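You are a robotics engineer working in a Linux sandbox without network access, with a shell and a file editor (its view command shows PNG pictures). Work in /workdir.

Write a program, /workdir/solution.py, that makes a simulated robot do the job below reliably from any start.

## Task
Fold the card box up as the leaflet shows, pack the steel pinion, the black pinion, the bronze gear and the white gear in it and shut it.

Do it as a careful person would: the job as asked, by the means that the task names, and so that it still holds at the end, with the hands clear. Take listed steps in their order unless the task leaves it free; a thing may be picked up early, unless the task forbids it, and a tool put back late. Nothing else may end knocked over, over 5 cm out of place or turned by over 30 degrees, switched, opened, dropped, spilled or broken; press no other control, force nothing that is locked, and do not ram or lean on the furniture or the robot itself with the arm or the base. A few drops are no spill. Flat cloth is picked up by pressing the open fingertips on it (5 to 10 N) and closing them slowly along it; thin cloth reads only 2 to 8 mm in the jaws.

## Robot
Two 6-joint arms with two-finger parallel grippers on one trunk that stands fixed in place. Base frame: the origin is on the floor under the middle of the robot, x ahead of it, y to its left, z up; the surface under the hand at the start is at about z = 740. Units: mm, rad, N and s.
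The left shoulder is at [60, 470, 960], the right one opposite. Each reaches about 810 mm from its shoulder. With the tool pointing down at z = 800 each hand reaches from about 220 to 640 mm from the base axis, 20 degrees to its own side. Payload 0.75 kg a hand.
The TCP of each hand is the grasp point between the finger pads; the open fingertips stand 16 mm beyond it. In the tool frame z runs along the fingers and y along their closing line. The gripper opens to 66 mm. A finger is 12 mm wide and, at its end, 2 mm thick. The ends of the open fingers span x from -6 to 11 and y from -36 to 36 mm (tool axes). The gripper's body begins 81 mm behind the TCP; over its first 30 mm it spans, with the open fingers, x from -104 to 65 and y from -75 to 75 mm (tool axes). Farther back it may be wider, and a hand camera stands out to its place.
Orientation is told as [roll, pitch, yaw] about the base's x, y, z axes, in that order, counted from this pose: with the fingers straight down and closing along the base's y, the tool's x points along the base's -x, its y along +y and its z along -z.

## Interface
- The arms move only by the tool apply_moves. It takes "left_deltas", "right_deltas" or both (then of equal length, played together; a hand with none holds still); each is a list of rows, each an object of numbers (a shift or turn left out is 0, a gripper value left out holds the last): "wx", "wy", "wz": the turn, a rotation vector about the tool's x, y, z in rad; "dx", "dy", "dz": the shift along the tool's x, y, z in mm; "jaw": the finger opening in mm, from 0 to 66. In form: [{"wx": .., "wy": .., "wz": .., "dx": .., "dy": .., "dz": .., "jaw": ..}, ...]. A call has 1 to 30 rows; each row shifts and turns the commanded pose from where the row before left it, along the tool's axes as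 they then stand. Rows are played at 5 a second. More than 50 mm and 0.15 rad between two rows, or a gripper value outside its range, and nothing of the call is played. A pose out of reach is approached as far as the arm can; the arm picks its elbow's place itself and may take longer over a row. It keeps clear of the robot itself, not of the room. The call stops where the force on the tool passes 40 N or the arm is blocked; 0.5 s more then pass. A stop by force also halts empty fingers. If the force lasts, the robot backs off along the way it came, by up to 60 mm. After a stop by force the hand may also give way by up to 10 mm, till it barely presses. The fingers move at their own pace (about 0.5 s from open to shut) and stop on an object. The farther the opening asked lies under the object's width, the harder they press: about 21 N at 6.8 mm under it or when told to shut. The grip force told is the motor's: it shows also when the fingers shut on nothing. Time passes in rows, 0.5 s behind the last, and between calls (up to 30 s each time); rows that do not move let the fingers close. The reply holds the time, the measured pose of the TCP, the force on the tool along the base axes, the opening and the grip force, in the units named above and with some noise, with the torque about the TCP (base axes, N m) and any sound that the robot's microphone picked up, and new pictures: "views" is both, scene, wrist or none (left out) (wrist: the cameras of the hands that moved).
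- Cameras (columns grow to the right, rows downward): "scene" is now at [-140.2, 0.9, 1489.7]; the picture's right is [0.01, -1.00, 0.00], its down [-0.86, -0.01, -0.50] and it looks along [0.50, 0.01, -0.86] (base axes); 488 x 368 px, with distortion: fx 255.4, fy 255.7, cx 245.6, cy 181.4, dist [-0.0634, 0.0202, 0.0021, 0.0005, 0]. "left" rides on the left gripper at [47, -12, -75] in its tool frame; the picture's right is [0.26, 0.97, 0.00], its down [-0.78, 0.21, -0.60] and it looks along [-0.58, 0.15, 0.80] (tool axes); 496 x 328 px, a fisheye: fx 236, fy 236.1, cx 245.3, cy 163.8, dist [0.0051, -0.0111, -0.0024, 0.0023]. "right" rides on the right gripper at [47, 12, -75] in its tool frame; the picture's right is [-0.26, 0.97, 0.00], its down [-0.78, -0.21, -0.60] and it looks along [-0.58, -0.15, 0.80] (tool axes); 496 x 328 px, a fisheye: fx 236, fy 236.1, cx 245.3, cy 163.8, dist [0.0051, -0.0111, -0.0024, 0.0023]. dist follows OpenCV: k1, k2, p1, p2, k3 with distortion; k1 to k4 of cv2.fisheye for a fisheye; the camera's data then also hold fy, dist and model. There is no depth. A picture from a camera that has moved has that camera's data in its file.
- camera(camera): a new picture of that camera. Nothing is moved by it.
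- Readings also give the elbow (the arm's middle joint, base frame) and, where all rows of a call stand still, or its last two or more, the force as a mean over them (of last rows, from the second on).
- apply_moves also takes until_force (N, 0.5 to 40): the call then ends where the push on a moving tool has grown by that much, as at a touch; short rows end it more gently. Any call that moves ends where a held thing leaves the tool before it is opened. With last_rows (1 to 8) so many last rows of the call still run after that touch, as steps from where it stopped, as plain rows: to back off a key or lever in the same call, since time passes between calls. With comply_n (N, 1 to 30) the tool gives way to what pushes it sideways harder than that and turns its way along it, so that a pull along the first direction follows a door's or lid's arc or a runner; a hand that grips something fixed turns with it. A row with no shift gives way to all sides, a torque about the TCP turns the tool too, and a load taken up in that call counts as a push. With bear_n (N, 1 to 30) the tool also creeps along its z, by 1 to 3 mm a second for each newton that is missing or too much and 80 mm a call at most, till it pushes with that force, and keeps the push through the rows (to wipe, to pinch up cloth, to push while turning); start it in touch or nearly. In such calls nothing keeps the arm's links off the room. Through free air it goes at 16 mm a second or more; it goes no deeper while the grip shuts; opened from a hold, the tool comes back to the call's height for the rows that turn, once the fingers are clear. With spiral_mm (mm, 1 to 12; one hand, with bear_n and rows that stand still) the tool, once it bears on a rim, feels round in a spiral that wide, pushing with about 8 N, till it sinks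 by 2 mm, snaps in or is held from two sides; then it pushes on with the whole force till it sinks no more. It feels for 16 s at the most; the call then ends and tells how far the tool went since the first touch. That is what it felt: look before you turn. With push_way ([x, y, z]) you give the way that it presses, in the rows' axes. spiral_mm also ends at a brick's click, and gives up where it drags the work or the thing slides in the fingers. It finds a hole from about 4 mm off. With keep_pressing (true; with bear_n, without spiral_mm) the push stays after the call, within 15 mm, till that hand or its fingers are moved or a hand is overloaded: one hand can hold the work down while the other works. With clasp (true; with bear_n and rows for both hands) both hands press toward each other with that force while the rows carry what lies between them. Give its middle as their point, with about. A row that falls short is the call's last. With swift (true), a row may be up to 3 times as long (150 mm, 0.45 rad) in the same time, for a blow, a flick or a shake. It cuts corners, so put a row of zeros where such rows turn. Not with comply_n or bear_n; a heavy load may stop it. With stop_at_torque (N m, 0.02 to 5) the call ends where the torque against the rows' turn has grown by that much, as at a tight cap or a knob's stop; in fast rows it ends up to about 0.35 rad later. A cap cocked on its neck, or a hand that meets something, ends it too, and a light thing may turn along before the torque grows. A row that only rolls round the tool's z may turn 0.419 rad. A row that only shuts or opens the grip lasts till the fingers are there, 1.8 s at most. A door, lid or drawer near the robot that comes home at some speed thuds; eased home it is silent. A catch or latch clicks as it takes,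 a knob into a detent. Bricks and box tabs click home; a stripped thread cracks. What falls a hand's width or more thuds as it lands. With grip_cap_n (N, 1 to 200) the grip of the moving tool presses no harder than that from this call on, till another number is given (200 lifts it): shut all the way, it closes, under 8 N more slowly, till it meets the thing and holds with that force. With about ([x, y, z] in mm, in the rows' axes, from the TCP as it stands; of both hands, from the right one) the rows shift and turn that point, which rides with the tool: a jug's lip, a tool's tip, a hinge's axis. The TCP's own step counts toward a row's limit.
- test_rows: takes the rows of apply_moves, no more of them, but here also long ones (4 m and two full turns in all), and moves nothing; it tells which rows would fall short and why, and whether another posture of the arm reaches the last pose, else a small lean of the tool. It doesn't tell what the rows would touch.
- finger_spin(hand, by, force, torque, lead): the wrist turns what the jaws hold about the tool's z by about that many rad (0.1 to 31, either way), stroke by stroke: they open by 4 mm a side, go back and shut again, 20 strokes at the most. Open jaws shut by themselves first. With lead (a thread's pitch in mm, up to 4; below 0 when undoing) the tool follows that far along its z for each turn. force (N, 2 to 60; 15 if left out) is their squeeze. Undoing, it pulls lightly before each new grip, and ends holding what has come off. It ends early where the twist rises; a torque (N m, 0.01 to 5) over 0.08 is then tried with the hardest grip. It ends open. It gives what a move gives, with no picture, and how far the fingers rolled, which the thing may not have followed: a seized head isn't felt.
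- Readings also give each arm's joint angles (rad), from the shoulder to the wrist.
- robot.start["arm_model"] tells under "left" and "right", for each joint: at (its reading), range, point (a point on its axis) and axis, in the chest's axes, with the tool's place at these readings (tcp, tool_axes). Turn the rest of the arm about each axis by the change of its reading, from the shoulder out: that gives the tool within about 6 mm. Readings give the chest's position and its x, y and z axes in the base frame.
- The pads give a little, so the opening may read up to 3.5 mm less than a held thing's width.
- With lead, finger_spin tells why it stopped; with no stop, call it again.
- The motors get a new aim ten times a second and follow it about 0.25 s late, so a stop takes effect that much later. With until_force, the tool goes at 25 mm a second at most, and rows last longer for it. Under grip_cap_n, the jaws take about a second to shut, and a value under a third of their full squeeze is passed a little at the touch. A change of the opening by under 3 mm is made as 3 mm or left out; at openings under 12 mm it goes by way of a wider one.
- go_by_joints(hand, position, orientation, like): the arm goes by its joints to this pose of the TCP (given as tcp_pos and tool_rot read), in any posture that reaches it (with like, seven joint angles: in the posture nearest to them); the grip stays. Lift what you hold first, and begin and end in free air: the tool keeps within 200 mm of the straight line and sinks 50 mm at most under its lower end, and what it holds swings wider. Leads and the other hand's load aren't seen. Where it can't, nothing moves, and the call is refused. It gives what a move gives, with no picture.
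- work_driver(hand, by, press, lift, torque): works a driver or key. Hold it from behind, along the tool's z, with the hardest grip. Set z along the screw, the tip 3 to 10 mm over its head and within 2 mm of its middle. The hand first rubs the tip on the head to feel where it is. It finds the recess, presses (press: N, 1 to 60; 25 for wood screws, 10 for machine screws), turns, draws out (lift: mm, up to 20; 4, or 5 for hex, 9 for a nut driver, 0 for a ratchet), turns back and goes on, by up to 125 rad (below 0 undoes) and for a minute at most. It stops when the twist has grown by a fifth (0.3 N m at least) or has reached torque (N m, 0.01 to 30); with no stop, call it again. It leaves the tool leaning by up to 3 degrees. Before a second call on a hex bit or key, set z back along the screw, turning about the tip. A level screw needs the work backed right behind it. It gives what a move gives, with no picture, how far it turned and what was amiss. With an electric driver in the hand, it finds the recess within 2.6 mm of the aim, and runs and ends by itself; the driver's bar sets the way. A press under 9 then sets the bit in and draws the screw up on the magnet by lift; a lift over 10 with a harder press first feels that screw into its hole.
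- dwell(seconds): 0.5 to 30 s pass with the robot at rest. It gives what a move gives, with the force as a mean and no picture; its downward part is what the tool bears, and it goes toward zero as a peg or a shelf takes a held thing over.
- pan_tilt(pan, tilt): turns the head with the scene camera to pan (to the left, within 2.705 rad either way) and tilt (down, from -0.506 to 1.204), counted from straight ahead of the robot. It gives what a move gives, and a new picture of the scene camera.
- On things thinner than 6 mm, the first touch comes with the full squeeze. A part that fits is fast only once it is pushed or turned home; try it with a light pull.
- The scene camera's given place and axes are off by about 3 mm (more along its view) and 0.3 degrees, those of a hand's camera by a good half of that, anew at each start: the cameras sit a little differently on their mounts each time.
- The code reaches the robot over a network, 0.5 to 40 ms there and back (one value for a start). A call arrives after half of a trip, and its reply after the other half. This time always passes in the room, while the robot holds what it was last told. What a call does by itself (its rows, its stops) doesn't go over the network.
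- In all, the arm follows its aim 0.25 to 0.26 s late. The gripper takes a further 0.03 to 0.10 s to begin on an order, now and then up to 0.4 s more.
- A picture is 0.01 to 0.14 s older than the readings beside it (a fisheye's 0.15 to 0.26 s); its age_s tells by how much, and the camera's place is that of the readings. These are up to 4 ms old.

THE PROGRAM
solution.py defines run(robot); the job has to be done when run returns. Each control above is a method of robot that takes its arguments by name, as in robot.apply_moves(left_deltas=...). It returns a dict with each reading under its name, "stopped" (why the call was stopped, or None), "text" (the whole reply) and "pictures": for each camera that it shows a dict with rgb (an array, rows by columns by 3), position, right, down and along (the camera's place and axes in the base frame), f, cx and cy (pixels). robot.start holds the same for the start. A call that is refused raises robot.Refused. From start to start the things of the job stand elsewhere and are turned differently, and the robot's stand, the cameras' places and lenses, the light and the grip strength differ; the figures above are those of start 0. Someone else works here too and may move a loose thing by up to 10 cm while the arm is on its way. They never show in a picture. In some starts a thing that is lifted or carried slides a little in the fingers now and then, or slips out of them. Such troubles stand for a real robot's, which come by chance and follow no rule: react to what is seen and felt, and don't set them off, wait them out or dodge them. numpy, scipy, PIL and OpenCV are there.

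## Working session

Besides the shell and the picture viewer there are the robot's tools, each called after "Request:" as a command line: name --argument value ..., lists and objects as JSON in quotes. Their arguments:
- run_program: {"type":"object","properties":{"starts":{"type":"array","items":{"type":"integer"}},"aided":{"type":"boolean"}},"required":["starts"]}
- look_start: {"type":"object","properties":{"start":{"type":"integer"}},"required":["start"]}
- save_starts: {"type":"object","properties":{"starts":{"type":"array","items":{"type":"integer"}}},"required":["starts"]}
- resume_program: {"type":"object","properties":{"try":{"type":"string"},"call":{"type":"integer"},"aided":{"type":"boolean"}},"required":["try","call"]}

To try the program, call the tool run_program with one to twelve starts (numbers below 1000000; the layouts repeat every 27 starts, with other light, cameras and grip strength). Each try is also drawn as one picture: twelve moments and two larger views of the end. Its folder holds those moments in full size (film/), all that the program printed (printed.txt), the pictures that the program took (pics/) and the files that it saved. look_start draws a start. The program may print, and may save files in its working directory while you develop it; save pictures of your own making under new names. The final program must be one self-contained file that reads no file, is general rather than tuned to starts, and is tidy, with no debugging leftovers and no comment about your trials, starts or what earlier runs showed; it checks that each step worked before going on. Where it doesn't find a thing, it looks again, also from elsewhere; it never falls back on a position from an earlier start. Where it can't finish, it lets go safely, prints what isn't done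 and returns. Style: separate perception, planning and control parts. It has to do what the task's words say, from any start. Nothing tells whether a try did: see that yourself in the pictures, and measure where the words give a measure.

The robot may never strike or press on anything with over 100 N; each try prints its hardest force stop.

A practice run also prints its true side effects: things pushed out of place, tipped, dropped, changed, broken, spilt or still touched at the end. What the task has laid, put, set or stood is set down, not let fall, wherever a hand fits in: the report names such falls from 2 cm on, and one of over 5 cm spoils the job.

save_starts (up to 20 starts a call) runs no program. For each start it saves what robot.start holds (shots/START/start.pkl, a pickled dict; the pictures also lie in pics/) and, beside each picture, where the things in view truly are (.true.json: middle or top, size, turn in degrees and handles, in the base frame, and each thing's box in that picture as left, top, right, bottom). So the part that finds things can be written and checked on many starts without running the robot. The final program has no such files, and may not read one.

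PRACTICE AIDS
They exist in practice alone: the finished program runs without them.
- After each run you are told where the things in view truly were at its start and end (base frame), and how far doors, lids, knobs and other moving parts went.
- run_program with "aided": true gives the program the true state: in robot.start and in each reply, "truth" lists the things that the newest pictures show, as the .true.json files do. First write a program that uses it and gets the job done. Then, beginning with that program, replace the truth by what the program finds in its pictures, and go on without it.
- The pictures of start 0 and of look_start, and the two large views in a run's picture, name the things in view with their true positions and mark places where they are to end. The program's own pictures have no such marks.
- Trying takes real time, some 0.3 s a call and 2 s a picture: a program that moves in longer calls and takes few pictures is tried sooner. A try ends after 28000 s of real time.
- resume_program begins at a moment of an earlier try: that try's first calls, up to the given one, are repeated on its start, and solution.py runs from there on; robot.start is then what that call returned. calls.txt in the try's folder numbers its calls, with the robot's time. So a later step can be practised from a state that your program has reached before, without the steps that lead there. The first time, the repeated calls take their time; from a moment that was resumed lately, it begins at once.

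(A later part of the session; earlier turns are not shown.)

```bash
cd /workdir; cat src/e_job.py
```

```text
# ----------------------------------------------------------------------------
# The job
# ----------------------------------------------------------------------------
class Job:
    """The leaflet's steps. Each begins and ends with the hands at home and is checked by a look."""

    def __init__(self, robot):
        self.rig = Rig(robot)
        self.box = None
        self.scene = None
        self.doing = "finding the box"
        self.unsure = {}
        self.pressed = False
        self.packed = []
        self.tried = []

    def do(self):
        self.survey()
        self.fold()
        self.pack()
        self.close()

    def fold(self):
        for side in SIDES:
            self.attempt(f"folding the {side} side up", lambda: self.fold_side(side),
                         self.over(f"{side} side", 84), 6)
        for end in ENDS:
            self.attempt(f"folding the {end} ears in", lambda: self.fold_ears(end),
                         lambda: not self.open_ears(end))
        self.attempt("raising the front wall", self.raise_front, self.over("front", 28), 6)
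        self.attempt("locking the front wall", self.lock_front, self.is_locked, 6)
        self.attempt("raising the back wall", self.raise_back, self.over("back", 25))
        for side in SIDES:
            self.attempt(f"folding the {side} wing", lambda: self.fold_wing(side),
                         self.over(f"{side} wing", 76))
        self.attempt("folding the flap", self.fold_flap, self.over("flap", 48))

    def pack(self):
        self.attempt("packing the gears", self.pack_one, self.is_packed, 16)

    def close(self):
        self.attempt("shutting the lid", self.shut, self.is_shut)

    def give_up(self):
        try:
            self.let_go()
        except Failure as problem:
            print(f"The hands could not be drawn back ({problem}).")

    def over(self, crease, least):
        return lambda: self.box.angles[crease] > least

    def attempt(self, name, action, done, tries=4):
        """Act and look until the step is done. An action marks the creases that it works on."""
        outer, self.doing = self.doing, name
        for _ in range(tries):
            if done():
                break
            try:
                action()
            except Failure as problem:
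                print(f"{name}: {problem}")
            self.let_go()
            self.look(self.unsure)
            self.unsure = {}
        if not done():
            raise Hopeless("it did not work in several tries")
        self.doing = outer

    # Looking

    def find_blank(self):
        """Look for the flat blank with the head, turning it if need be."""
        for pan, tilt in ((0, 0.95), (0.4, 0.95), (-0.4, 0.95)):
            self.rig.turn_head(pan, tilt)
            scene = self.rig.picture("scene")
            box, agree = fit_box([scene], search_box(scene, Box((350, 0, 0)), range(-72, 73, 4)))
            if agree > 60:
                return scene, box
        raise Hopeless("the blank is not in sight")

    def survey(self):
        """Find the blank and calibrate arms and cameras on it."""
        rig = self.rig
        rig.go({hand: [home(hand)] for hand in HANDS})
        for hand in HANDS:
            rig.anchor(hand)
        for _ in range(3):
            scene, box = self.find_blank()
            views = [scene]
            for hand in HANDS:
                views += [rig.picture(hand, [pose]) for pose in survey_poses(hand, box)]
                rig.go({hand: [home(hand)]}, 300)
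            if distance(self.find_blank()[1].pose, box.pose)[0] > 3:
                continue
            self.box, mounts, flaws, agree = calibrate(views, box)
            if np.median(agree) > 60:
                rig.calibrate(mounts, flaws)
                return self.look()
        raise Hopeless("the pictures of the blank do not agree")

    def inspect(self, point, lean=-22):
        """A picture of a point of the box frame by the nearer hand, from above or, with the
        fingers leaning forward, from the robot's side."""
        target = apply(self.box.pose, point)
        hand = gear_hand(target)
        return self.peek(hand, viewpoint(hand, target, attitude(0, lean), 300))

    def peek(self, hand, pose):
        over_home = home(hand)
        over_home[2, 3] = max(over_home[2, 3], pose[2, 3])
        view = self.rig.picture(hand, [over_home, pose])
        self.rig.go({hand: [over_home, home(hand)]}, 300)
        return view

    def look(self, hoped=None):
        """Update the box; `hoped` gives the angles hoped for at the creases just worked on."""
        hoped, before = hoped or {}, self.box
        for pan in (None, 0.4, -0.4):
            if pan:
                self.rig.turn_head(pan, 0.95)
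            self.scene = self.rig.picture("scene")
            box, agree = find_box([self.scene], before, hoped)
            if agree > 60:
                break
        else:
            raise Hopeless("the box is not to be seen")
        self.box = box
        if any(name.endswith((" side", " ear")) for name in hoped):
            closer = self.inspect((0, 70 * np.sign(box.place[1]), 0))
        elif max(hoped.get("front", 0), hoped.get("lid", 0)) > 80:
            closer = self.inspect((60, -80, 50), 25)
        else:
            return
        closer.single_out(box)
        self.box = find_box([self.scene, closer], Box(box.place, before.angles), hoped)[0]

    def approach(self, paths, speed=250.0):
        """Go near the box and make sure that nobody has moved it meanwhile."""
        self.rig.go(paths, speed)
        if not is_there(self.rig.picture("scene"), self.box):
            raise Failure("the box has been moved")

    def tip(self, hand, finger=None):
        """Where the fingertips' middle, or the tip on the side `finger`, is in the box frame."""
        arm = self.rig.arms[hand]
        pose = np.linalg.inv(self.box.pose) @ arm.pose
        across = 0.0 if finger is None else np.sign(pose[:3, 1] @ finger) * arm.jaw / 2
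        return apply(pose, (TIP_X, across, TIP))

    def slid(self, hand):
        """How far the box has taken a hand along that presses on it."""
        arm = self.rig.arms[hand]
        return (apply(arm.pose, TIP * EZ) - apply(arm.target, TIP * EZ)) @ self.box.pose[:3, :3] * (1, 1, 0)

    # Holding and moving the box

    def hold(self, hand, y, rotation, force):
        """Press the box's floor on the table with shut fingers."""
        rig, box = self.rig, self.box
        self.approach({hand: [at(box, (0, y - 40 * np.sign(rotation[1, 2]), 110), rotation, jaw=0)]})
        rig.go({hand: [at(box, (0, y, 60), rotation), at(box, (0, y, 16), rotation)]})
        rig.touch({hand: [at(box, (0, y, 7), rotation)]})
        rig.play({hand: [Step(push=-force * EZ)]}, 100)

    def let_go(self):
        """Ease off, open the fingers, back out and go home."""
        rig = self.rig
        for hand in sorted(HANDS, key=lambda hand: -rig.arms[hand].push[2]):
            arm = rig.arms[hand]
            if distance(arm.target, home(hand))[0] < 10:
                continue
            grips = arm.opening > arm.jaw + 1
            rig.play({hand: [Step(push=FREE, jaw=min(OPEN, arm.opening + 14) if grips else None)]}, rest=2)
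            arm.resync()
            rig.go({hand: way_home(hand, arm.target, self.box.folded(self.unsure))}, 300)
        for hand in HANDS:
            rig.anchor(hand)

    def bring(self, name):
        """Slide the blank to a work place, with no gear in its way."""
        for _ in range(5):
            self.clear_gears()
            shift, swing = distance(self.box.pose, Box(WORK[name]).pose)
            if shift < 12 and swing < 0.05:
                return
            self.drag(Box(WORK[name], self.box.angles))
            self.let_go()
            self.look()
        raise Failure("the blank does not slide into place")

    def drag(self, end):
        rig, start = self.rig, self.box
        spots = drag_spots(start, end)

        def over(box, hand, height):
            return drag_pose(box, hand, spots[hand], height)

        self.approach({hand: [Step(over(start, hand, 90), 0)] for hand in HANDS})
        rig.go({hand: [over(start, hand, 16)] for hand in HANDS})
        rig.touch({hand: [over(start, hand, 6)] for hand in HANDS}, 7)
        paths = {hand: [] for hand in HANDS}
        for hand, path in paths.items():
            off = rig.arms[hand].target @ np.linalg.inv(over(start, hand, 0))
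            for place in np.linspace(start.place, end.place, 7)[1:]:
                way = over(Box(place), hand, 0)[:3, 3] - over(start, hand, 0)[:3, 3]
                pull = 2.5 * way / max(np.linalg.norm(way), 5)
                path.append(Step(off @ over(Box(place), hand, 0), push=pull - 7 * EZ))
        rig.play(paths, 70, rest=1, together=True)
        rig.play({hand: [Step(push=FREE), rig.arms[hand].moved(30 * EZ)] for hand in HANDS})
        self.box = end

    # Gears

    def pick(self, hand, gear, rotation, floor=0.0, jaw=56):
        """Take a gear by its hub, the fingertips resting on its disc; gives where it was."""
        def over(height):
            return gear_pose(gear, floor + height, rotation)

        rig = self.rig
        view = rig.picture(hand, [*way_home(hand, over(75), self.box)[2::-1], over(75)])
        seen = [other for eager in (False, True) for other in find_gears(view, self.box, eager)
                if np.linalg.norm(other - gear) < 18]
        if not seen:
            raise Failure("the gear is no longer there")
        gear = gear + (seen[0] - gear) * np.interp(lean_of(rotation), (20, 34), (0.6, 0.1))
        rig.go({hand: [Step(over(60), jaw), over(15.5)]}, 120, 2)
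        rig.play({hand: [Step(jaw=31)]}, rest=1)
        rig.touch({hand: [over(DISC + 1)]}, 4)
        rig.play({hand: [Step(jaw=0, push=-2 * EZ)]}, rest=3)
        if not self.holds_gear(hand):
            raise Failure("no gear is in the fingers")
        rig.arms[hand].settle()
        return gear

    def holds_gear(self, hand):
        return 14 < self.rig.arms[hand].opening < 54

    def put(self, hand, rotation, way, floor):
        """Carry the gear through (point, height of its underside) and set it down at the end."""
        rig, spot = self.rig, way[-1][0]
        path = [Step(gear_pose(point, DISC + height, rotation), push=FREE) for point, height in way]
        if way[-1][1] == HIGH:
            self.approach({hand: path[:-2]}, 150)
            path = path[-2:]
        rig.go({hand: path + [gear_pose(spot, DISC + floor + 7, rotation)]}, 150, 2)
        if not self.holds_gear(hand):
            raise Failure("the gear has left the fingers")
        rig.touch({hand: [gear_pose(spot, DISC + floor + 1, rotation)]}, 5)
        rig.play({hand: [Step(jaw=rig.arms[hand].opening + 12, push=FREE)]}, rest=3)
        rig.go({hand: [gear_pose(spot, 85, rotation)]}, 150)

    def carry(self, hand, rotation, way, floor=0.0):
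        """Put the gear at the end of its way, or back at the start if the arm is stopped."""
        try:
            self.put(hand, rotation, way, floor)
        except Failure:
            arm = self.rig.arms[hand]
            if self.holds_gear(hand) and arm.jaw == 0:
                gaps = [np.linalg.norm(vec(*point, TABLE + DISC + height) - arm.pose[:3, 3])
                        for point, height in way]
                self.put(hand, rotation, way[int(np.argmin(gaps))::-1], 0.0)
            raise

    def tries_at(self, point):
        return sum(np.linalg.norm(point - other) < 20 for other in self.tried)

    def park(self, gear):
        self.tried.append(gear)
        hand = gear_hand(gear)
        rotation = picking_attitude(hand, gear)
        spot = parking_spot(hand, gear, rotation, *bare_spots(self.scene, self.box), swept_area(self.box))
        gear = self.pick(hand, gear, rotation)
        self.carry(hand, rotation, [(point, LOW) for point in parking_way(gear, spot)])

    def clear_gears(self):
        """Set aside the gears that lie in the card's way."""
        def in_the_way():
            area, gears = swept_area(self.box), find_gears(self.scene, self.box)
            if len(gears) < GEAR_COUNT:
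                gears = find_gears(self.scene, self.box, eager=True)[:GEAR_COUNT]
            return sorted((gear for gear in gears if self.tries_at(gear) < 3
                           and (area.query(gear)[0] < 44 or abs(gear[1]) < 300)),
                          key=lambda gear: -abs(gear[1]))

        self.attempt("setting the gears aside", lambda: self.park(in_the_way()[0]),
                     lambda: not in_the_way(), 12)

    def in_box_frame(self, gear):
        return apply(np.linalg.inv(self.box.pose), (*gear, TABLE))[:2]

    def on_table(self, spot):
        return apply(self.box.pose, (*spot, 0))[:2]

    def in_tray(self, gear):
        return np.abs(self.in_box_frame(gear)).max() < 80

    def take_stock(self, gears):
        """Note where the gears in the tray lie, unless some that were put there are out of sight.
        Gives those outside it, the least tried first."""
        inside = [self.in_box_frame(gear) for gear in gears if self.in_tray(gear)]
        if len(inside) >= len(self.packed) or len(gears) >= GEAR_COUNT:
            self.packed = inside
        return self.outside(gears)

    def outside(self, gears):
        return sorted((gear for gear in gears if not self.in_tray(gear)),
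                      key=lambda gear: (self.tries_at(gear), abs(gear[1])))

    def is_packed(self):
        """All gears are in the tray, and anything else that looks like one has been tried."""
        others = self.take_stock(find_gears(self.scene, self.box))
        return len(self.packed) >= GEAR_COUNT and all(self.tries_at(other) > 1 for other in others)

    def next_gear(self):
        """A gear outside the tray. If the head sees none worth a try, the hands look too."""
        gears = find_gears(self.scene, self.box)
        loose = self.take_stock(gears)
        if not loose or self.tries_at(loose[0]) > 1:
            for hand in HANDS:
                seen = find_gears(self.peek(hand, search_pose(self.box, hand)), self.box)
                gears += [gear for gear in seen if np.linalg.norm(self.in_box_frame(gear)) < 400
                          and all(np.linalg.norm(gear - other) > 30 for other in gears)]
            loose = self.outside(self.take_stock(gears) + find_gears(self.scene, self.box, eager=True))
        if not loose:
            raise Failure("no gear is in sight outside the box")
        return loose[0]

    def pack_one(self):
        self.fetch("packing", 14)
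        gear = self.next_gear()
        for index, spot in enumerate(self.packed):
            if is_astray(spot) and self.tries_at(self.on_table(spot)) < 2:
                return self.reseat(index)
        hand = gear_hand(gear)
        rotation = gear_attitude(hand, self.box.place[:2], PACK_LEAN)
        if not reaches(hand, gear, rotation, 0):
            return self.park(gear)
< truncated lines 341-390 >
...  if np.hypot(reach @ out, reach[2]) < width - 15:
                raise Failure("the finger slipped off the edge")
            if reach[2] > width * np.sin(np.radians(upto)):
                break
        rig.wait(6)
        top = self.tip("right", out)
        hinge = top - np.sqrt(width ** 2 - reach[2] ** 2) * out - reach[2] * EZ
        clear = hinge + (width + 6) * out + reach[2] * EZ
        rig.play({"right": [finger(top, FREE), finger(clear)], "left": [Step(push=-22 * EZ)]}, 60)
        holder.settle()
        return hinge

    def fold_side(self, side):
        """Pry a side wall up and sweep it far past upright, as the crease springs back."""
        self.bring(side)
        rig, box, out = self.rig, self.box, SIDES[side] * EX
        rotation, lean = PRYING[side]
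        self.unsure = {f"{side} side": 90, f"{side} front ear": -25, f"{side} back ear": -25}

        def finger(angle, radius, push=FREE, jaw=OPEN):
            return at(box, hinge + radius * swung(out, angle)[0], rotation, out, jaw, push)

        def pressing(angle, lift, thrust):
            along, way = swung(out, angle)
            return lift * way - thrust * along

        rig.go({"right": [at(box, 60 * out + (0, -130, 100), rotation)]})
        self.hold("left", 16, leaning("left", lean), 7)
        hinge, start = 81.5 * out - 12 * EY, box.angles[f"{side} side"]
        if start < 7:
            hinge = self.pry(hinge, out, 53.5, rotation, 18)
        hinge = hinge - 18 * EY
        brace = [Step(push=6 * box.pose[:3, :3] @ out - 25 * EZ)]
        if start < 45:
            self.set_down(hinge + 56.5 * out, out, rotation, 5)
            scoop = [finger(a, 52, pressing(a, min(a / 4, 5), 12))
                     for a in (0, 1, 2, 3, 5, 8, 12, 16, 20, 25, 30)]
            rig.play({"right": scoop, "left": brace}, 40, rest=1)
        else:
            rig.go({"right": [finger(60, 110), finger(start - 25, 48)], "left": brace}, 150)
        sweep = [finger(a - 2, np.interp(a, (30, 80), (52, 42)),
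                        pressing(a, np.interp(a, (130, 148), (5, 10)), np.interp(a, (30, 70), (12, 0))),
                        np.interp(a, (50, 90), (OPEN, 26)))
                 for a in (*range(40, 141, 10), 148) if a > start - 20]
        rig.play({"right": sweep}, 70, rest=1)
        for force in range(11, 26, 2):
            reach = self.tip("right", out) - hinge - self.slid("left")
            if np.degrees(np.arctan2(reach[2], reach @ out)) > SWEPT[side]:
                break
            rig.play({"right": [finger(152, 42, pressing(152, force, 0), 26)]}, 70)
        rig.arms["right"].settle()
        rig.wait(8, right=box.pose[:3, :3] @ pressing(152, 9, 0))
        back = [finger(a, 44, FREE, np.interp(a, (80, 125), (50, 26))) for a in (135, 120, 105, 90, 78)]
        rig.play({"right": back + [finger(82, 87, jaw=50)]})

    def open_ears(self, end):
        return [side for side in SIDES if self.box.angles[f"{side} {end} ear"] < 72]

    def twist(self, hand, grip, start, most, rest, seconds=6):
        """With the open fingers astride a panel, grip it, bend it from `start` to `most`, let
        the crease set, ease it back to where it will rest and open the fingers."""
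        rig = self.rig
        rig.play({hand: [Step(jaw=0)]}, rest=3)
        if rig.arms[hand].opening < 1:
            raise Failure("no card is in the fingers")
        try:
            rig.play({hand: [grip(a, 0, 4) for a in np.linspace(start, most, 15)[1:]]}, rest=1)
            rig.wait(seconds)
            for angle in np.linspace(most, rest, 5)[1:]:
                rig.play({hand: [grip(angle, 0, 0)]}, 200)
        finally:
            rig.play({hand: [grip(rest, 26, 0)]}, rest=1)

    def fold_ears(self, end):
        self.bring(end)
        rig, box, away = self.rig, self.box, ENDS[end]
        hand, holder = HANDS[::away]
        self.hold(holder, -38 * away, leaning(holder, 26), 26)
        for side in self.open_ears(end):
            def grip(angle, jaw, force=0.0, high=30):
                return ear_grip(box, side, end, angle, jaw, high, force)

            ear = f"{side} {end} ear"
            start, self.unsure[ear] = box.angles[ear], 50
            rig.go({hand: [at(box, (30 * SIDES[side], 140 * away, 100), attitude(0))]})
            rig.go({hand: [grip(start, 58, high=90), grip(start, 58, high=62)]}, 200, 3)
            rig.play({hand: [grip(start, 58), grip(max(start, 10), 20)]}, 100)
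            self.twist(hand, grip, max(start, 10), 146, 88)
            self.unsure[ear] = 87
            rig.play({hand: [grip(88, 26, high=90)]})

    # Leaflet steps 4 and 5: front wall and inner wall

    def raise_front(self):
        self.bring("back")
        rig, box, out = self.rig, self.box, -EY
        self.unsure = {"front": 45, "rim": 8, "inner": 8}

        def finger(angle, radius, lean, jaw=40):
            return at(box, hinge + radius * swung(out, angle)[0], attitude(0, -10, lean), out, jaw, FREE)

        self.hold("left", 20, leaning("left", 26), 7)
        hinge, rotation = 81.5 * out, attitude(15, -13, 10)
        if sum(box.angles[name] for name in self.unsure) < 12:
            hinge = self.pry(138 * out, out, 55, rotation, 36) - 56.5 * out
        self.set_down(hinge + 127 * out, out, rotation, 5)
        rig.play({"right": [finger(3, 128, 12, OPEN), finger(1.5, 126, 35)]}, 120)
        scoop = [finger(a, radius, 35) for a, radius in ((1, 106), (5, 98), (14, 92), (25, 88))]
        rig.play({"right": scoop}, 40, rest=1)
        sweep = [finger(a, 86, np.interp(a, (40, 100), (35, 24))) for a in range(35, 106, 10)]
        rig.play({"right": sweep}, 80, rest=1)
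        rig.wait(5)
        rig.play({"right": [finger(a, 86, 24) for a in (90, 75, 60)] + [finger(68, 135, 20)]}, 120)

    def roll_front(self):
        """Roll the inner wall over the ears with one finger."""
        rig, box = self.rig, self.box
        front, bent = box.angles["front"], box.angles["rim"] + box.angles["inner"]
        if bent < 60:
            rig.go({"right": [roll_finger(box, front - 5, 15, radius, 22, 0, back=15)
                              for radius in (90, 22)]}, 200)
            way = [roll_finger(box, front + 2, max(23, bent), 22, 22, 0)]
        else:
            rig.go({"right": [mid_finger(box, -175, z, 45, -EY) for z in (90, 22)]}, 200)
            way = [mid_finger(box, -120, 22, 45, -EY), mid_finger(box, -84, 30, 45, -EY)]
            way += [over_rim(box, bend) for bend in np.linspace(min(bent, 120), 130, 5)]
            bent = 130
        way += [roll_finger(box, *step) for step in ROLL if step[1] > bent]
        rig.play({"right": way, "left": [Step(push=box.pose[:3, :3] @ (0, -6, -27))]}, 50, rest=1)

    def draw_in(self):
        """Draw the inner wall against the ears, so that its tabs come over their slots."""
        rig, box = self.rig, self.box
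        pull = [mid_finger(box, y, 10, lean, push=(0, -force, lift)) for y, lean, force, lift in PULL]
        brace = [Step(push=box.pose[:3, :3] @ (0, 0.6 * force, -27)) for _, _, force, _ in PULL]
        rig.play({"right": pull, "left": brace}, 40, together=True)
        rig.play({"right": out_of_tray(box)}, 120)

    def lock_front(self):
        """Roll the wall over, draw it in and at once press on its top, so that the tabs click home."""
        rig, box, rotation = self.rig, self.box, attitude(-90, -5, -3)
        self.unsure, self.pressed = {"front": 90, "rim": 90, "inner": 90}, False
        self.hold("left", 20, leaning("left", 26), 27)
        if box.angles["front"] < 80:
            self.roll_front()
        else:
            rig.go({"right": out_of_tray(box)[::-1]}, 200, 2)
        self.draw_in()
        rig.go({"right": [at(box, (0, -78, z), rotation, jaw=20) for z in (90, 66)]}, within=2)
        rig.touch({"right": [at(box, (0, -78, 60), rotation)]})
        for force in (12, 18, 24):
            rig.play({"right": [Step(push=-force * EZ)]}, 40, rest=2)
        self.pressed = True

    def is_locked(self):
        """Friction alone can keep the wall standing for a while, so both tabs must have been heard."""
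        return self.box.angles["front"] > 80 and self.pressed and self.rig.clicks >= 2

    # Leaflet steps 6 and 7: back wall, wings and flap

    def slide_tray(self, name):
        """Grip the locked front wall and slide the tray to a work place; gives the hand's pose
        in the box frame."""
        rig, box, rotation = self.rig, self.box, attitude(0, -5)
        self.approach({"right": [at(box, (0, -78, 100), rotation, jaw=40)]})
        rig.go({"right": [at(box, (0, -78, 30), rotation)]}, within=2)
        rig.play({"right": [Step(jaw=0)]}, rest=3)
        if rig.arms["right"].opening < 3:
            raise Failure("the front wall is not in the fingers")
        grip = np.linalg.inv(box.pose) @ rig.arms["right"].target
        self.box = Box(WORK[name], box.angles)
        rig.play({"right": [self.box.pose @ grip]}, 60)
        return grip

    def fetch(self, name, slack=30):
        """Slide the open tray to a work place, unless it is within so many mm of it."""
        shift, swing = distance(self.box.pose, Box(WORK[name]).pose)
        if max(shift, 215 * swing) > slack and self.box.angles["back"] + self.box.angles["lid"] < 110:
            self.slide_tray(name)
            self.let_go()
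            self.look()

    def raise_back(self):
        """Tip the tray by its front wall so that the lid leaves the table, and lift the lid."""
        grip = self.slide_tray("lid")
        rig, box = self.rig, self.box
        self.unsure = {"back": 40, "lid": 8, "flap": 0}

        def tipped(angle):
            edge, swing = vec(0, -83, 0), turn(EX * np.radians(angle))
            return box.pose @ frame(swing, edge - swing @ edge) @ grip

        def under(y, z):
            return at(box, (0, y, z), attitude(0, -10, -35), EY, OPEN)

        rig.go({"left": [under(350, 90), under(350, 10)]}, within=2)
        rig.play({"right": [tipped(5), tipped(10)]}, 50, rest=2)
        rig.play({"left": [under(305, 10)]}, 80, rest=1)
        rig.play({"right": [tipped(5), Step(tipped(0), push=-15 * EZ)]}, 50, rest=1)
        way = [lid_carry(box, back, min(0.7 * back, 18)) for back in (6, 10, 15, 22, *range(30, 91, 10))]
        rig.play({"left": way + [lid_carry(box, 90, 22)]}, 120, rest=1)
        rig.wait(6)
        way = [lid_carry(box, back, lid) for back, lid in ((80, 18), (65, 12), (52, 8))]
        rig.play({"left": way}, 120, rest=1)
        rig.go({"left": [rig.arms["left"].moved(70 * EZ)]})

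    def fold_wing(self, side):
        self.fetch("lid")
        rig, box = self.rig, self.box
        self.unsure = {f"{side} wing": 89, "flap": -15,
                       "back": box.angles["back"], "lid": box.angles["lid"]}
        start = box.angles[f"{side} wing"]
        self.hold("right", 10, leaning("right", 26), 28)
        rig.go({"left": [wing_grip(box, side, start, 50, 215), wing_grip(box, side, start, 50)]}, 200, 3)
        self.twist("left", lambda angle, jaw, _: wing_grip(box, side, angle, jaw), start, 154, 90, 12)
        rig.play({"left": [wing_grip(box, side, 90, 26, 215)]})

    def fold_flap(self):
        self.fetch("lid")
        rig, box = self.rig, self.box
        self.unsure = {"flap": 61, "back": box.angles["back"], "lid": box.angles["lid"]}
        start = box.angles["flap"]
        self.hold("right", 10, leaning("right", 26), 28)
        rig.go({"left": [flap_grip(box, start + 15, 50, 85), flap_grip(box, start, 50)]}, 200, 3)
        self.twist("left", lambda angle, jaw, _: flap_grip(box, angle, jaw), start, 110, 64)
        rig.play({"left": [flap_grip(box, 64, 30, 85), at(box, (0, 300, 240), attitude(0, -5, -30))]})

    # Leaflet step 8: the lid

    def is_shut(self):
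        angles = self.box.angles
        tucked = min(angles[name] for name in ("flap", "near wing", "far wing")) > 65
        return tucked and angles["back"] > 82 and angles["back"] + angles["lid"] > 175

    def lower_lid(self):
        """Set the back wall upright, against the right hand as a stop, and only then bend the
        lid down, or its wings would jam on the ears. The left hand keeps it there."""
        rig, box = self.rig, self.box
        back, lid = box.angles["back"], box.angles["lid"]

        def stop(y, z):
            return at(box, (0, y, z), attitude(0, -5, 45), EY, 0, FREE)

        if lid < 18:
            near = [behind_lid(box, back, lid, 200, 35), behind_lid(box, back, lid, 135, 20)]
            rise = [behind_lid(box, *way) for way in np.linspace((back, lid, 135), (88, lid + 12, 44), 8)]
        else:
            near = [behind_wall(box, back, 80), behind_wall(box, back, 25)]
            rise = [behind_wall(box, angle) for angle in np.linspace(back, 88, 5)]
            rise.append(over_hinge(box, min(lid, 55) - 4))
        self.approach({"right": [stop(-115, 80)], "left": near[:1]}, 200)
        rig.go({"right": [stop(-95, 42), stop(-83, 42)], "left": near[1:]}, 200, 2)
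        rig.play({"left": rise}, 70, rest=1)
        for angle in np.linspace(np.clip(lid + 6, 40, 55), 59, 4):
            rig.play({"left": [over_hinge(box, angle)], "right": [Step(push=7 * EY)]}, 40, rest=1)
            if distance(rig.arms["left"].pose, rig.arms["left"].target)[0] > 11:
                raise Failure("a wing has caught on a side wall")
        rig.play({"left": [Step(push=FREE)], "right": [Step(push=FREE), stop(-125, 70)]}, 100)

    def tuck_flap(self):
        """Bend the flap well under the lid and lower it past the inner wall's edge."""
        rig, box = self.rig, self.box
        flap = min(box.angles["flap"], 75)
        rig.go({"right": [at(box, (0, -120, 170), attitude(0, -5, 10)), over_flap(box, 63, flap, 25),
                          over_flap(box, 63, flap, 6)]}, 200, 3)
        rig.play({"right": [over_flap(box, 64, max(flap, 65))]}, 40, rest=1)
        for stage in (((64, 80), (64, 95), (64, 108), (64, 118)), ((72, 118), (78, 114))):
            rig.play({"right": [over_flap(box, *angles, push=6 * EY) for angles in stage]}, 40, rest=2)
        rig.play({"right": [on_lid(box, 78, 20, 44), on_lid(box, 82)]}, 40)

    def shut(self):
        self.fetch("packing")
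        rig, angles = self.rig, self.box.angles
        self.unsure = {"back": 89, "lid": 91, "flap": 87, "near wing": 88, "far wing": 88}
        ajar = angles["back"] + angles["lid"] > 167
        if ajar:
            self.approach({"right": [on_lid(self.box, 68)]})
        else:
            self.lower_lid()
            self.tuck_flap()
        rig.play({"right": [on_lid(self.box, 90.5 if ajar else 90)]}, 40, rest=2)
        rig.wait(6)
        if not ajar:
            rig.go({"left": [rig.arms["left"].moved((0, 60, 50))]})


def run(robot):
    job = Job(robot)
    try:
        job.do()
        print("The box is folded, packed and shut.")
    except (Failure, Hopeless, robot.Refused) as problem:
        print(f"Not done: {job.doing} and all that follows it ({problem}).")
        job.give_up()
```

View /workdir/runs/084_start1046/film.png

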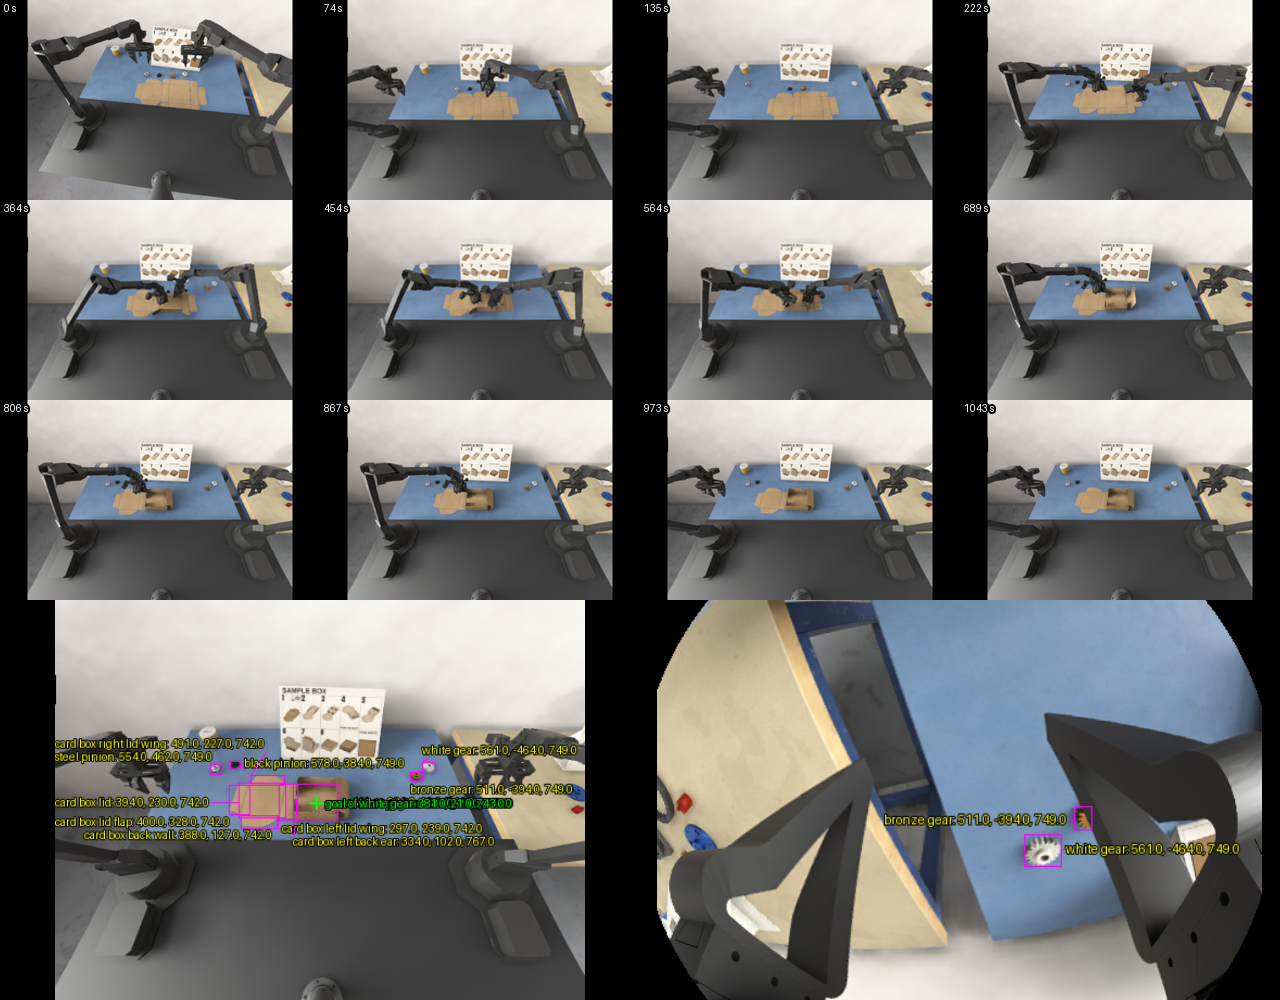

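```bash
cd /workdir; cat src/d_plan.py
```

```text
# ----------------------------------------------------------------------------
# Planning: where the hands, the box and the gears go
# ----------------------------------------------------------------------------
SIDES = {"near": -1, "far": 1}
ENDS = {"front": -1, "back": 1}
# Places of the box at which both arms can work on it, clear of the robot's base plate and the leaflet.
WORK = {"near": (408, 45, 0), "far": (354, -80, 0), "front": (375, -45, 0), "back": (375, 45, 0),
        "lid": (360, 14, 0), "packing": (330, 14, 0)}
# Per side wall: attitude of the prying hand (a low corner of its fingertip leads), holder's lean.
PRYING = {"near": (attitude(105, 8, 15), 33), "far": (attitude(78, -12, 21), 28)}
SWEPT = {"near": 152, "far": 148}  # how far the fingertip has to go for a side to stay upright
# Rolling the inner wall over: front wall's angle, bend beyond it, fingertip's distance from the
# crease, lean, force and drag. Then drawing it in while its tabs scrape: y, lean, force and lift.
ROLL = ((70, 28, 20, 22, 3), (88, 32, 18, 24, 5), (90, 48, 17, 26, 8), (90, 62, 17, 26, 10),
        (88, 76, 17, 26, 11), (86, 90, 17, 24, 11), (85, 104, 19, 22, 10), (86, 118, 23, 20, 9, 2),
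        (88, 132, 28, 16, 7, 3), (90, 142, 32, 16, 5, 3), (90, 144, 38, 16, 4, 2), (90, 144, 48, 10, 3, 2))
PULL = ((-54, 8, 5, 2), (-61, 6, 9, 3), (-65, 4, 14, 4), (-68, 2, 18, 4), (-70, 0, 22, 4),
        (-72, -2, 25, 3), (-72, -3.5, 25, 0), (-72, -4.5, 12, 0), (-68, -5, 0, 0))
SLOTS = {"left": vec((32, 33), (-32, 33), (-32, -24), (32, -24)),
         "right": vec((32, -24), (-32, -24), (-32, 33), (32, 33))}
GEAR_COUNT = 4
DISC = 11.0  # how thick a gear is beside its hub
REACH = 580.0  # from the shoulder to the wrist
PACK_LEAN = 12
LOW, HIGH = 26.0, 78.0  # gears are carried so high: just clear of the others, and over a wall
AISLE = 520.0  # a gear that is carried within this x passes the leaflet


def at(box, point, rotation, finger=None, jaw=None, push=None):
    """A step with the fingertips' middle, or the tip on the side `finger`, at a point of the
    box frame."""
    across = 0.0 if finger is None else np.sign(rotation[:, 1] @ finger) * jaw / 2
    force = None if push is None else box.pose[:3, :3] @ np.asarray(push, float)
    return Step(box.pose @ tip_pose(point, rotation, across), jaw, force)


def on(box, angles, panel, point):
    """Where a point of the flat blank is in the box frame with the creases at these angles."""
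    return apply(box.folded(angles).panel_frames()[panel], point)


def axes(closing, fingers):
    return np.array([np.cross(closing, fingers), closing, fingers]).T


def between(a, b, degrees):
    return a * np.cos(np.radians(degrees)) + b * np.sin(np.radians(degrees))


def swung(out, degrees):
    """Direction of a panel that lay along `out` and is raised, and the way that it moves."""
    return between(out, EZ, degrees), between(EZ, -out, degrees)


def leaning(hand, lean, lean_x=0.0):
    """Fingers closing along x and pointing away from the hand's own side, its bulk outward."""
    s = side_of(hand)
    return attitude(90 * s, lean_x, -lean * s)


def stretch(hand, pose):
    return np.linalg.norm(apply(pose, -200 * EZ) - shoulder(hand))


def home(hand):
    """Out of the head camera's sight of the work."""
    return tip_pose((300, 520 * side_of(hand), TABLE + 170), attitude(0))


def drawn_in(hand, pose, reach):
    """The pose, moved toward the shoulder as far as the arm's reach demands."""
    pose = pose.copy()
    while stretch(hand, pose) > reach:
        pose[:2, 3] += 5 * unit((shoulder(hand) - pose[:3, 3])[:2] * (0.3, 1))
    return pose


def way_home(hand, pose, box):
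    """Up and out along the fingers, then over all the card that stands on the hand's side."""
    card = placed(box, ...)[0]
    tip = apply(pose, TIP * EZ)
    top = max([TABLE + 75, *card[(card[:, 1] - tip[1]) * side_of(hand) > -30, 2]])
    out = frame(position=np.clip(top + 30 - tip[2], 0, 90) * unit(EZ - pose[:3, 2])) @ pose
    over, end = out.copy(), home(hand)
    over[2, 3] = max(out[2, 3], top + 45)
    end[2, 3] = max(end[2, 3], over[2, 3])
    return [drawn_in(hand, out, REACH + 12), drawn_in(hand, over, REACH + 12), Step(end, OPEN), home(hand)]


def viewpoint(hand, target, rotation, far):
    """A pose within reach from which the hand's camera looks at a target from so far away."""
    s = side_of(hand)
    camera, sight = vec(47, -12 * s, -75), unit((-0.58, 0.15 * s, 0.8))
    return drawn_in(hand, frame(rotation, target - rotation @ (camera + far * sight)), REACH - 20)


def survey_poses(hand, box):
    """Views of the blank with the wrist turned every way, which show up the arm's flaws."""
    s = side_of(hand)
    middle = np.maximum(apply(box.pose, (0, 60, 0)), (340, -np.inf, 0))
    views = ((0, -20, 0, 280, 20), (0, -20, 30, 240, 80), (90, 5, -15, 260, 20), (130, 10, -5, 260, -20),
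             (90, -15, 15, 300, 80), (0, 10, 10, 290, 20), (-45, -10, 15, 240, 20), (-90, 0, 26, 230, 20),
             (-70, -15, 5, 270, -10), (0, -10, 40, 250, 20))
    return [viewpoint(hand, middle + s * aside * EY, attitude(-s * heading, lean_x, -s * lean_y), far)
            for heading, lean_x, lean_y, far, aside in views]


def search_pose(box, hand):
    """From here the hand's camera sees into the tray and behind it, where the head cannot."""
    s = side_of(hand)
    return tip_pose(apply(box.pose, (130, 40 + 280 * s, 250)), attitude(-90 * s, 0, -15 * s))


def drag_pose(box, hand, spot, height):
    return tip_pose(apply(box.pose, (*spot, height)), leaning(hand, 15, -10))


def drag_spots(start, end):
    """A spot on the flat card for each hand that it can reach all the way."""
    def merit(hand, spot):
        poses = [drag_pose(box, hand, spot, 0) for box in (start, end)]
        room = min(min(pose[0, 3] - 245, REACH - stretch(hand, pose)) for pose in poses)
        return min(room, 15) - 0.05 * abs(spot[0]) + 0.02 * abs(spot[1])

    walled = max(start.angles["near side"], start.angles["far side"]) > 20
    rows = {"left": (150, 175, 200), "right": (-135,) if walled else (-30, -60, -110)}
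    return {hand: max(((x, y) for x in range(-60, 61, 15) for y in rows[hand]),
                      key=lambda spot: merit(hand, spot)) for hand in HANDS}


def swept_area(box):
    """All that the card covers on its way to and between the work places."""
    places = [box.place + share * (WORK["near"] - box.place) for share in np.linspace(0, 1, 8)]
    for a, b in (("near", "far"), ("far", "front"), ("front", "back"), ("back", "lid")):
        places += list(np.linspace(WORK[a], WORK[b], 5))
    return cKDTree(np.vstack([apply(Box(place).pose, BORDER)[:, :2] for place in places]))


def gear_attitude(hand, point, lean):
    """Fingers leaning away from the shoulder, toward a point."""
    way = unit(point - shoulder(hand)[:2])
    return attitude(np.degrees(np.arctan2(way[1], way[0])), *(lean * way))


def lean_of(rotation):
    return np.degrees(np.arccos(-rotation[2, 2]))


def gear_pose(point, height, rotation):
    """The fingertips' lowest edge so high over a point of the table."""
    lowest = min(1, lean_of(rotation) / 20) * TIP_X * rotation[:, 0]
    return tip_pose(vec(*point, TABLE + height) - lowest, rotation)


def reaches(hand, point, rotation, spare=10, heights=(DISC, 85)):
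    """Whether a hand gets to a gear, and above it, with neither elbow nor wrist straight."""
    poses = [gear_pose(point, height, rotation) for height in heights]
    limit = REACH - spare + max(0, lean_of(rotation) - 30)
    return all(stretch(hand, pose) < limit and inverse(hand, pose)[4] > 0.16 for pose in poses)


def picking_attitude(hand, gear):
    """The least lean at which a hand reaches a gear."""
    for lean in range(PACK_LEAN, 51, 2):
        if reaches(hand, gear, gear_attitude(hand, gear, lean)):
            return gear_attitude(hand, gear, lean)
    raise Failure("a gear is out of reach")


def gear_hand(point):
    return "left" if point[1] > 0 else "right"


def parking_way(gear, spot):
    """From a gear to a spot at the side, bent back into the aisle, as the leaflet may stand askew."""
    way = np.linspace(gear, spot, 7)
    farthest = np.maximum(AISLE, gear[0] - np.abs(way[:, 1] - gear[1]) / 6)
    way[:-1, 0] = np.minimum(way[:, 0], farthest)[:-1]
    return way


def parking_spot(hand, gear, rotation, spots, room, area):
    """Of the bare spots that the card never comes to, a roomy one near the hand's far corner."""
    x, y = (spots * (1, side_of(hand))).T
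    usable = (x < 582) & (y > 300) & (y < 522) & (area.query(spots)[0] > 52)
    cost = np.hypot(x - 560, y - 460) + 4 * np.maximum(0, 62 - room)
    for spot in spots[usable][np.argsort(cost[usable])]:
        passable = (reaches(hand, point, rotation, 0, [DISC + LOW]) for point in parking_way(gear, spot))
        if reaches(hand, spot, rotation) and all(passable):
            return spot
    raise Failure("no room to set a gear aside")


def free_slot(slots, taken):
    """The first slot that has room for a gear, or else the roomiest."""
    return max(slots, key=lambda slot: min([50, *(np.linalg.norm(slot - other) for other in taken)]))


def is_astray(spot):
    """Whether a gear in the tray lies between the slots, with room for the fingers round it."""
    return np.linalg.norm(SLOTS["right"] - spot, axis=1).min() > 18 and np.abs(spot - (0, 3)).max() < 43


def packing_way(box, hand, gear, slot):
    """(point, height) from a gear to its slot: low over the table, round the lid, over a wall."""
    lane = [(187, 390), (187, 250), (182, 110), (135, 35)] if hand == "left" else [(slot[0], -128)]
    *lane, spot = (apply(box.pose, (*point, 0))[:2] for point in (*lane, slot))
    way = [gear] + [point for point in lane[:-1] if point[1] < gear[1]] + lane[-1:]
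    return [(point, LOW) for point in way] + [(way[-1], HIGH), (spot, HIGH)]


def ear_grip(box, side, end, angle, jaw, high=30, force=0.0):
    """The fingers across an ear from above, with the ear folded to this angle."""
    out, away = SIDES[side] * EX, ENDS[end] * EY
    up, inward = swung(out, np.interp(angle, (0, 45), (box.angles[f"{side} side"], 90)))
    fingers = between(-up, between(away, inward, max(angle, 10)), 8 if side == "near" else 5)
    closing = SIDES[side] * np.cross(between(away, inward, max(angle, 10)), up)
    point = 81.5 * out + 78.2 * away + 1.5 * EZ + high * up + 45 * between(away, inward, angle)
    return at(box, point, axes(closing, fingers), jaw=jaw, push=force * between(away, inward, angle + 90))


def rolled(box, front, bend):
    """The inner wall's frame when it is bent by `bend` from the front wall."""
    rim = min(90, 0.58 * bend)
    return box.folded({"front": front, "rim": rim, "inner": bend - rim}).panel_frames()["inner"]


def roll_finger(box, front, bend, radius, lean, force, drag=0.0, back=0.0):
    """The leading fingertip on the inner wall, so far from its crease."""
    wall = rolled(box, front, bend)
    return at(box, apply(wall, (0, -141.4 - radius, -back)), attitude(0, -5, lean), EY, OPEN,
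              force * wall[:3, 2] - drag * wall[:3, 1])


def mid_finger(box, y, z, lean, side=EY, push=None):
    """One of the open fingers at a point in the box's middle plane."""
    return at(box, (0, y, z), attitude(0, -5, lean), side, OPEN, push)


def out_of_tray(box):
    """From astride the front wall's foot to above it."""
    return [mid_finger(box, -48, 14, 10), mid_finger(box, -30, 70, 20), mid_finger(box, -50, 120, 20)]


def over_rim(box, bend):
    """One finger keeps the front wall upright while the other rests on the inner wall."""
    return astride(box, apply(rolled(box, 90, bend), (0, -163.4, 0)), vec(0, -84, 30))


def lid_carry(box, back, lid):
    """The lower finger under the flap, with the back wall and the lid at these angles."""
    rotation = attitude(0, -10, -np.interp(back + lid, (55, 110), (35, 25)))
    inward = rotation[:, 2] if back + lid < 60 else -swung(EY, back + lid)[0]
    edge = on(box, {"back": back, "lid": lid}, "flap", (0, 330, 0))
    return at(box, edge + 32 * inward, rotation, EY, np.interp(back, (40, 70), (OPEN, 28)))


def wing_grip(box, side, angle, jaw, along=115):
    """The fingers across a wing from the flap's end. They fold it to this angle and keep the
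    lid steep enough for the wrist."""
    steeper = np.interp(angle, (30, 120), (0, max(0, 48 - box.angles["back"] - box.angles["lid"])))
    lid = box.folded({"back": box.angles["back"] + steeper}).panel_frames()["lid"]
    wing, normal = (lid[:3, :3] @ way for way in swung(SIDES[side] * EX, angle))
    lean = np.interp(angle, (60, 135), (8, 33 if side == "near" else 22))
    point = apply(lid, (77 * SIDES[side], 134.6 + along, CARD / 2)) + 33 * wing
    return at(box, point, axes(-normal, -between(lid[:3, 1], wing, lean)), jaw=jaw)


def flap_grip(box, angle, jaw, out=24):
    """The fingers across the flap, which they fold to this angle while they draw the lid back."""
    give = np.interp(angle, (40, 110), (0, 1))
    angles = {"flap": angle, "back": box.angles["back"] - 9 * give, "lid": box.angles["lid"] - 7 * give}
    flap = box.folded(angles).panel_frames()["flap"]
    fingers = -between(flap[:3, 1], -flap[:3, 0], np.interp(angle, (20, 110), (0, 25)))
    return at(box, apply(flap, (0, 287.4 + out, CARD / 2)), axes(-flap[:3, 2], fingers), jaw=jaw)


def behind_lid(box, back, lid, up, gap=0.0):
    """The upper finger on the lid's outer face, so far up from its hinge."""
    point = on(box, {"back": back, "lid": lid}, "lid", (0, 134.6 + up, -gap))
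    return at(box, point, attitude(0, -5, -60), -EY, 56, FREE)


def behind_wall(box, back, gap=0.0):
    """The shut fingers at the top of the back wall's outer face, or so far behind it and higher."""
    point = on(box, {"back": back}, "back", (0, 132, 0)) + gap * vec(0, 1, 0.5)
    return at(box, point, attitude(0, -5, -np.interp(back, (30, 42), (48, 57))), -EY, 0, FREE)


def astride(box, inner, outer, push=FREE):
    """One fingertip at each of two points in the box's middle plane, `inner` nearer its middle."""
    line = inner - outer
    lean = np.degrees(np.arctan(line[2] / line[1]))
    return at(box, inner, attitude(0, -5, lean), line, min(OPEN, np.linalg.norm(line)), push)


def over_hinge(box, lid):
    """One finger keeps the back wall upright while the other bends the lid down."""
    angles = {"back": 90, "lid": lid}
    return astride(box, on(box, angles, "lid", (0, 179.6, 0)),
                   on(box, angles, "back", (0, 121.5, 0)), -8 * EY)


def over_flap(box, lid, flap, gap=0.0, push=FREE):
    """One finger holds the lid down while the other bends the flap in."""
    angles = {"back": 90, "lid": lid, "flap": flap}
    return astride(box, on(box, angles, "lid", (0, 250.6, -gap)),
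                   on(box, angles, "flap", (0, 315.4, -gap)), push)


def on_lid(box, lid, lean=4, jaw=62):
    """One finger on the lid, the other clear of the front wall."""
    point = on(box, {"back": 90, "lid": lid}, "lid", (0, 250.6, 0))
    return at(box, point, attitude(0, -5, lean), EY, jaw, FREE)
```

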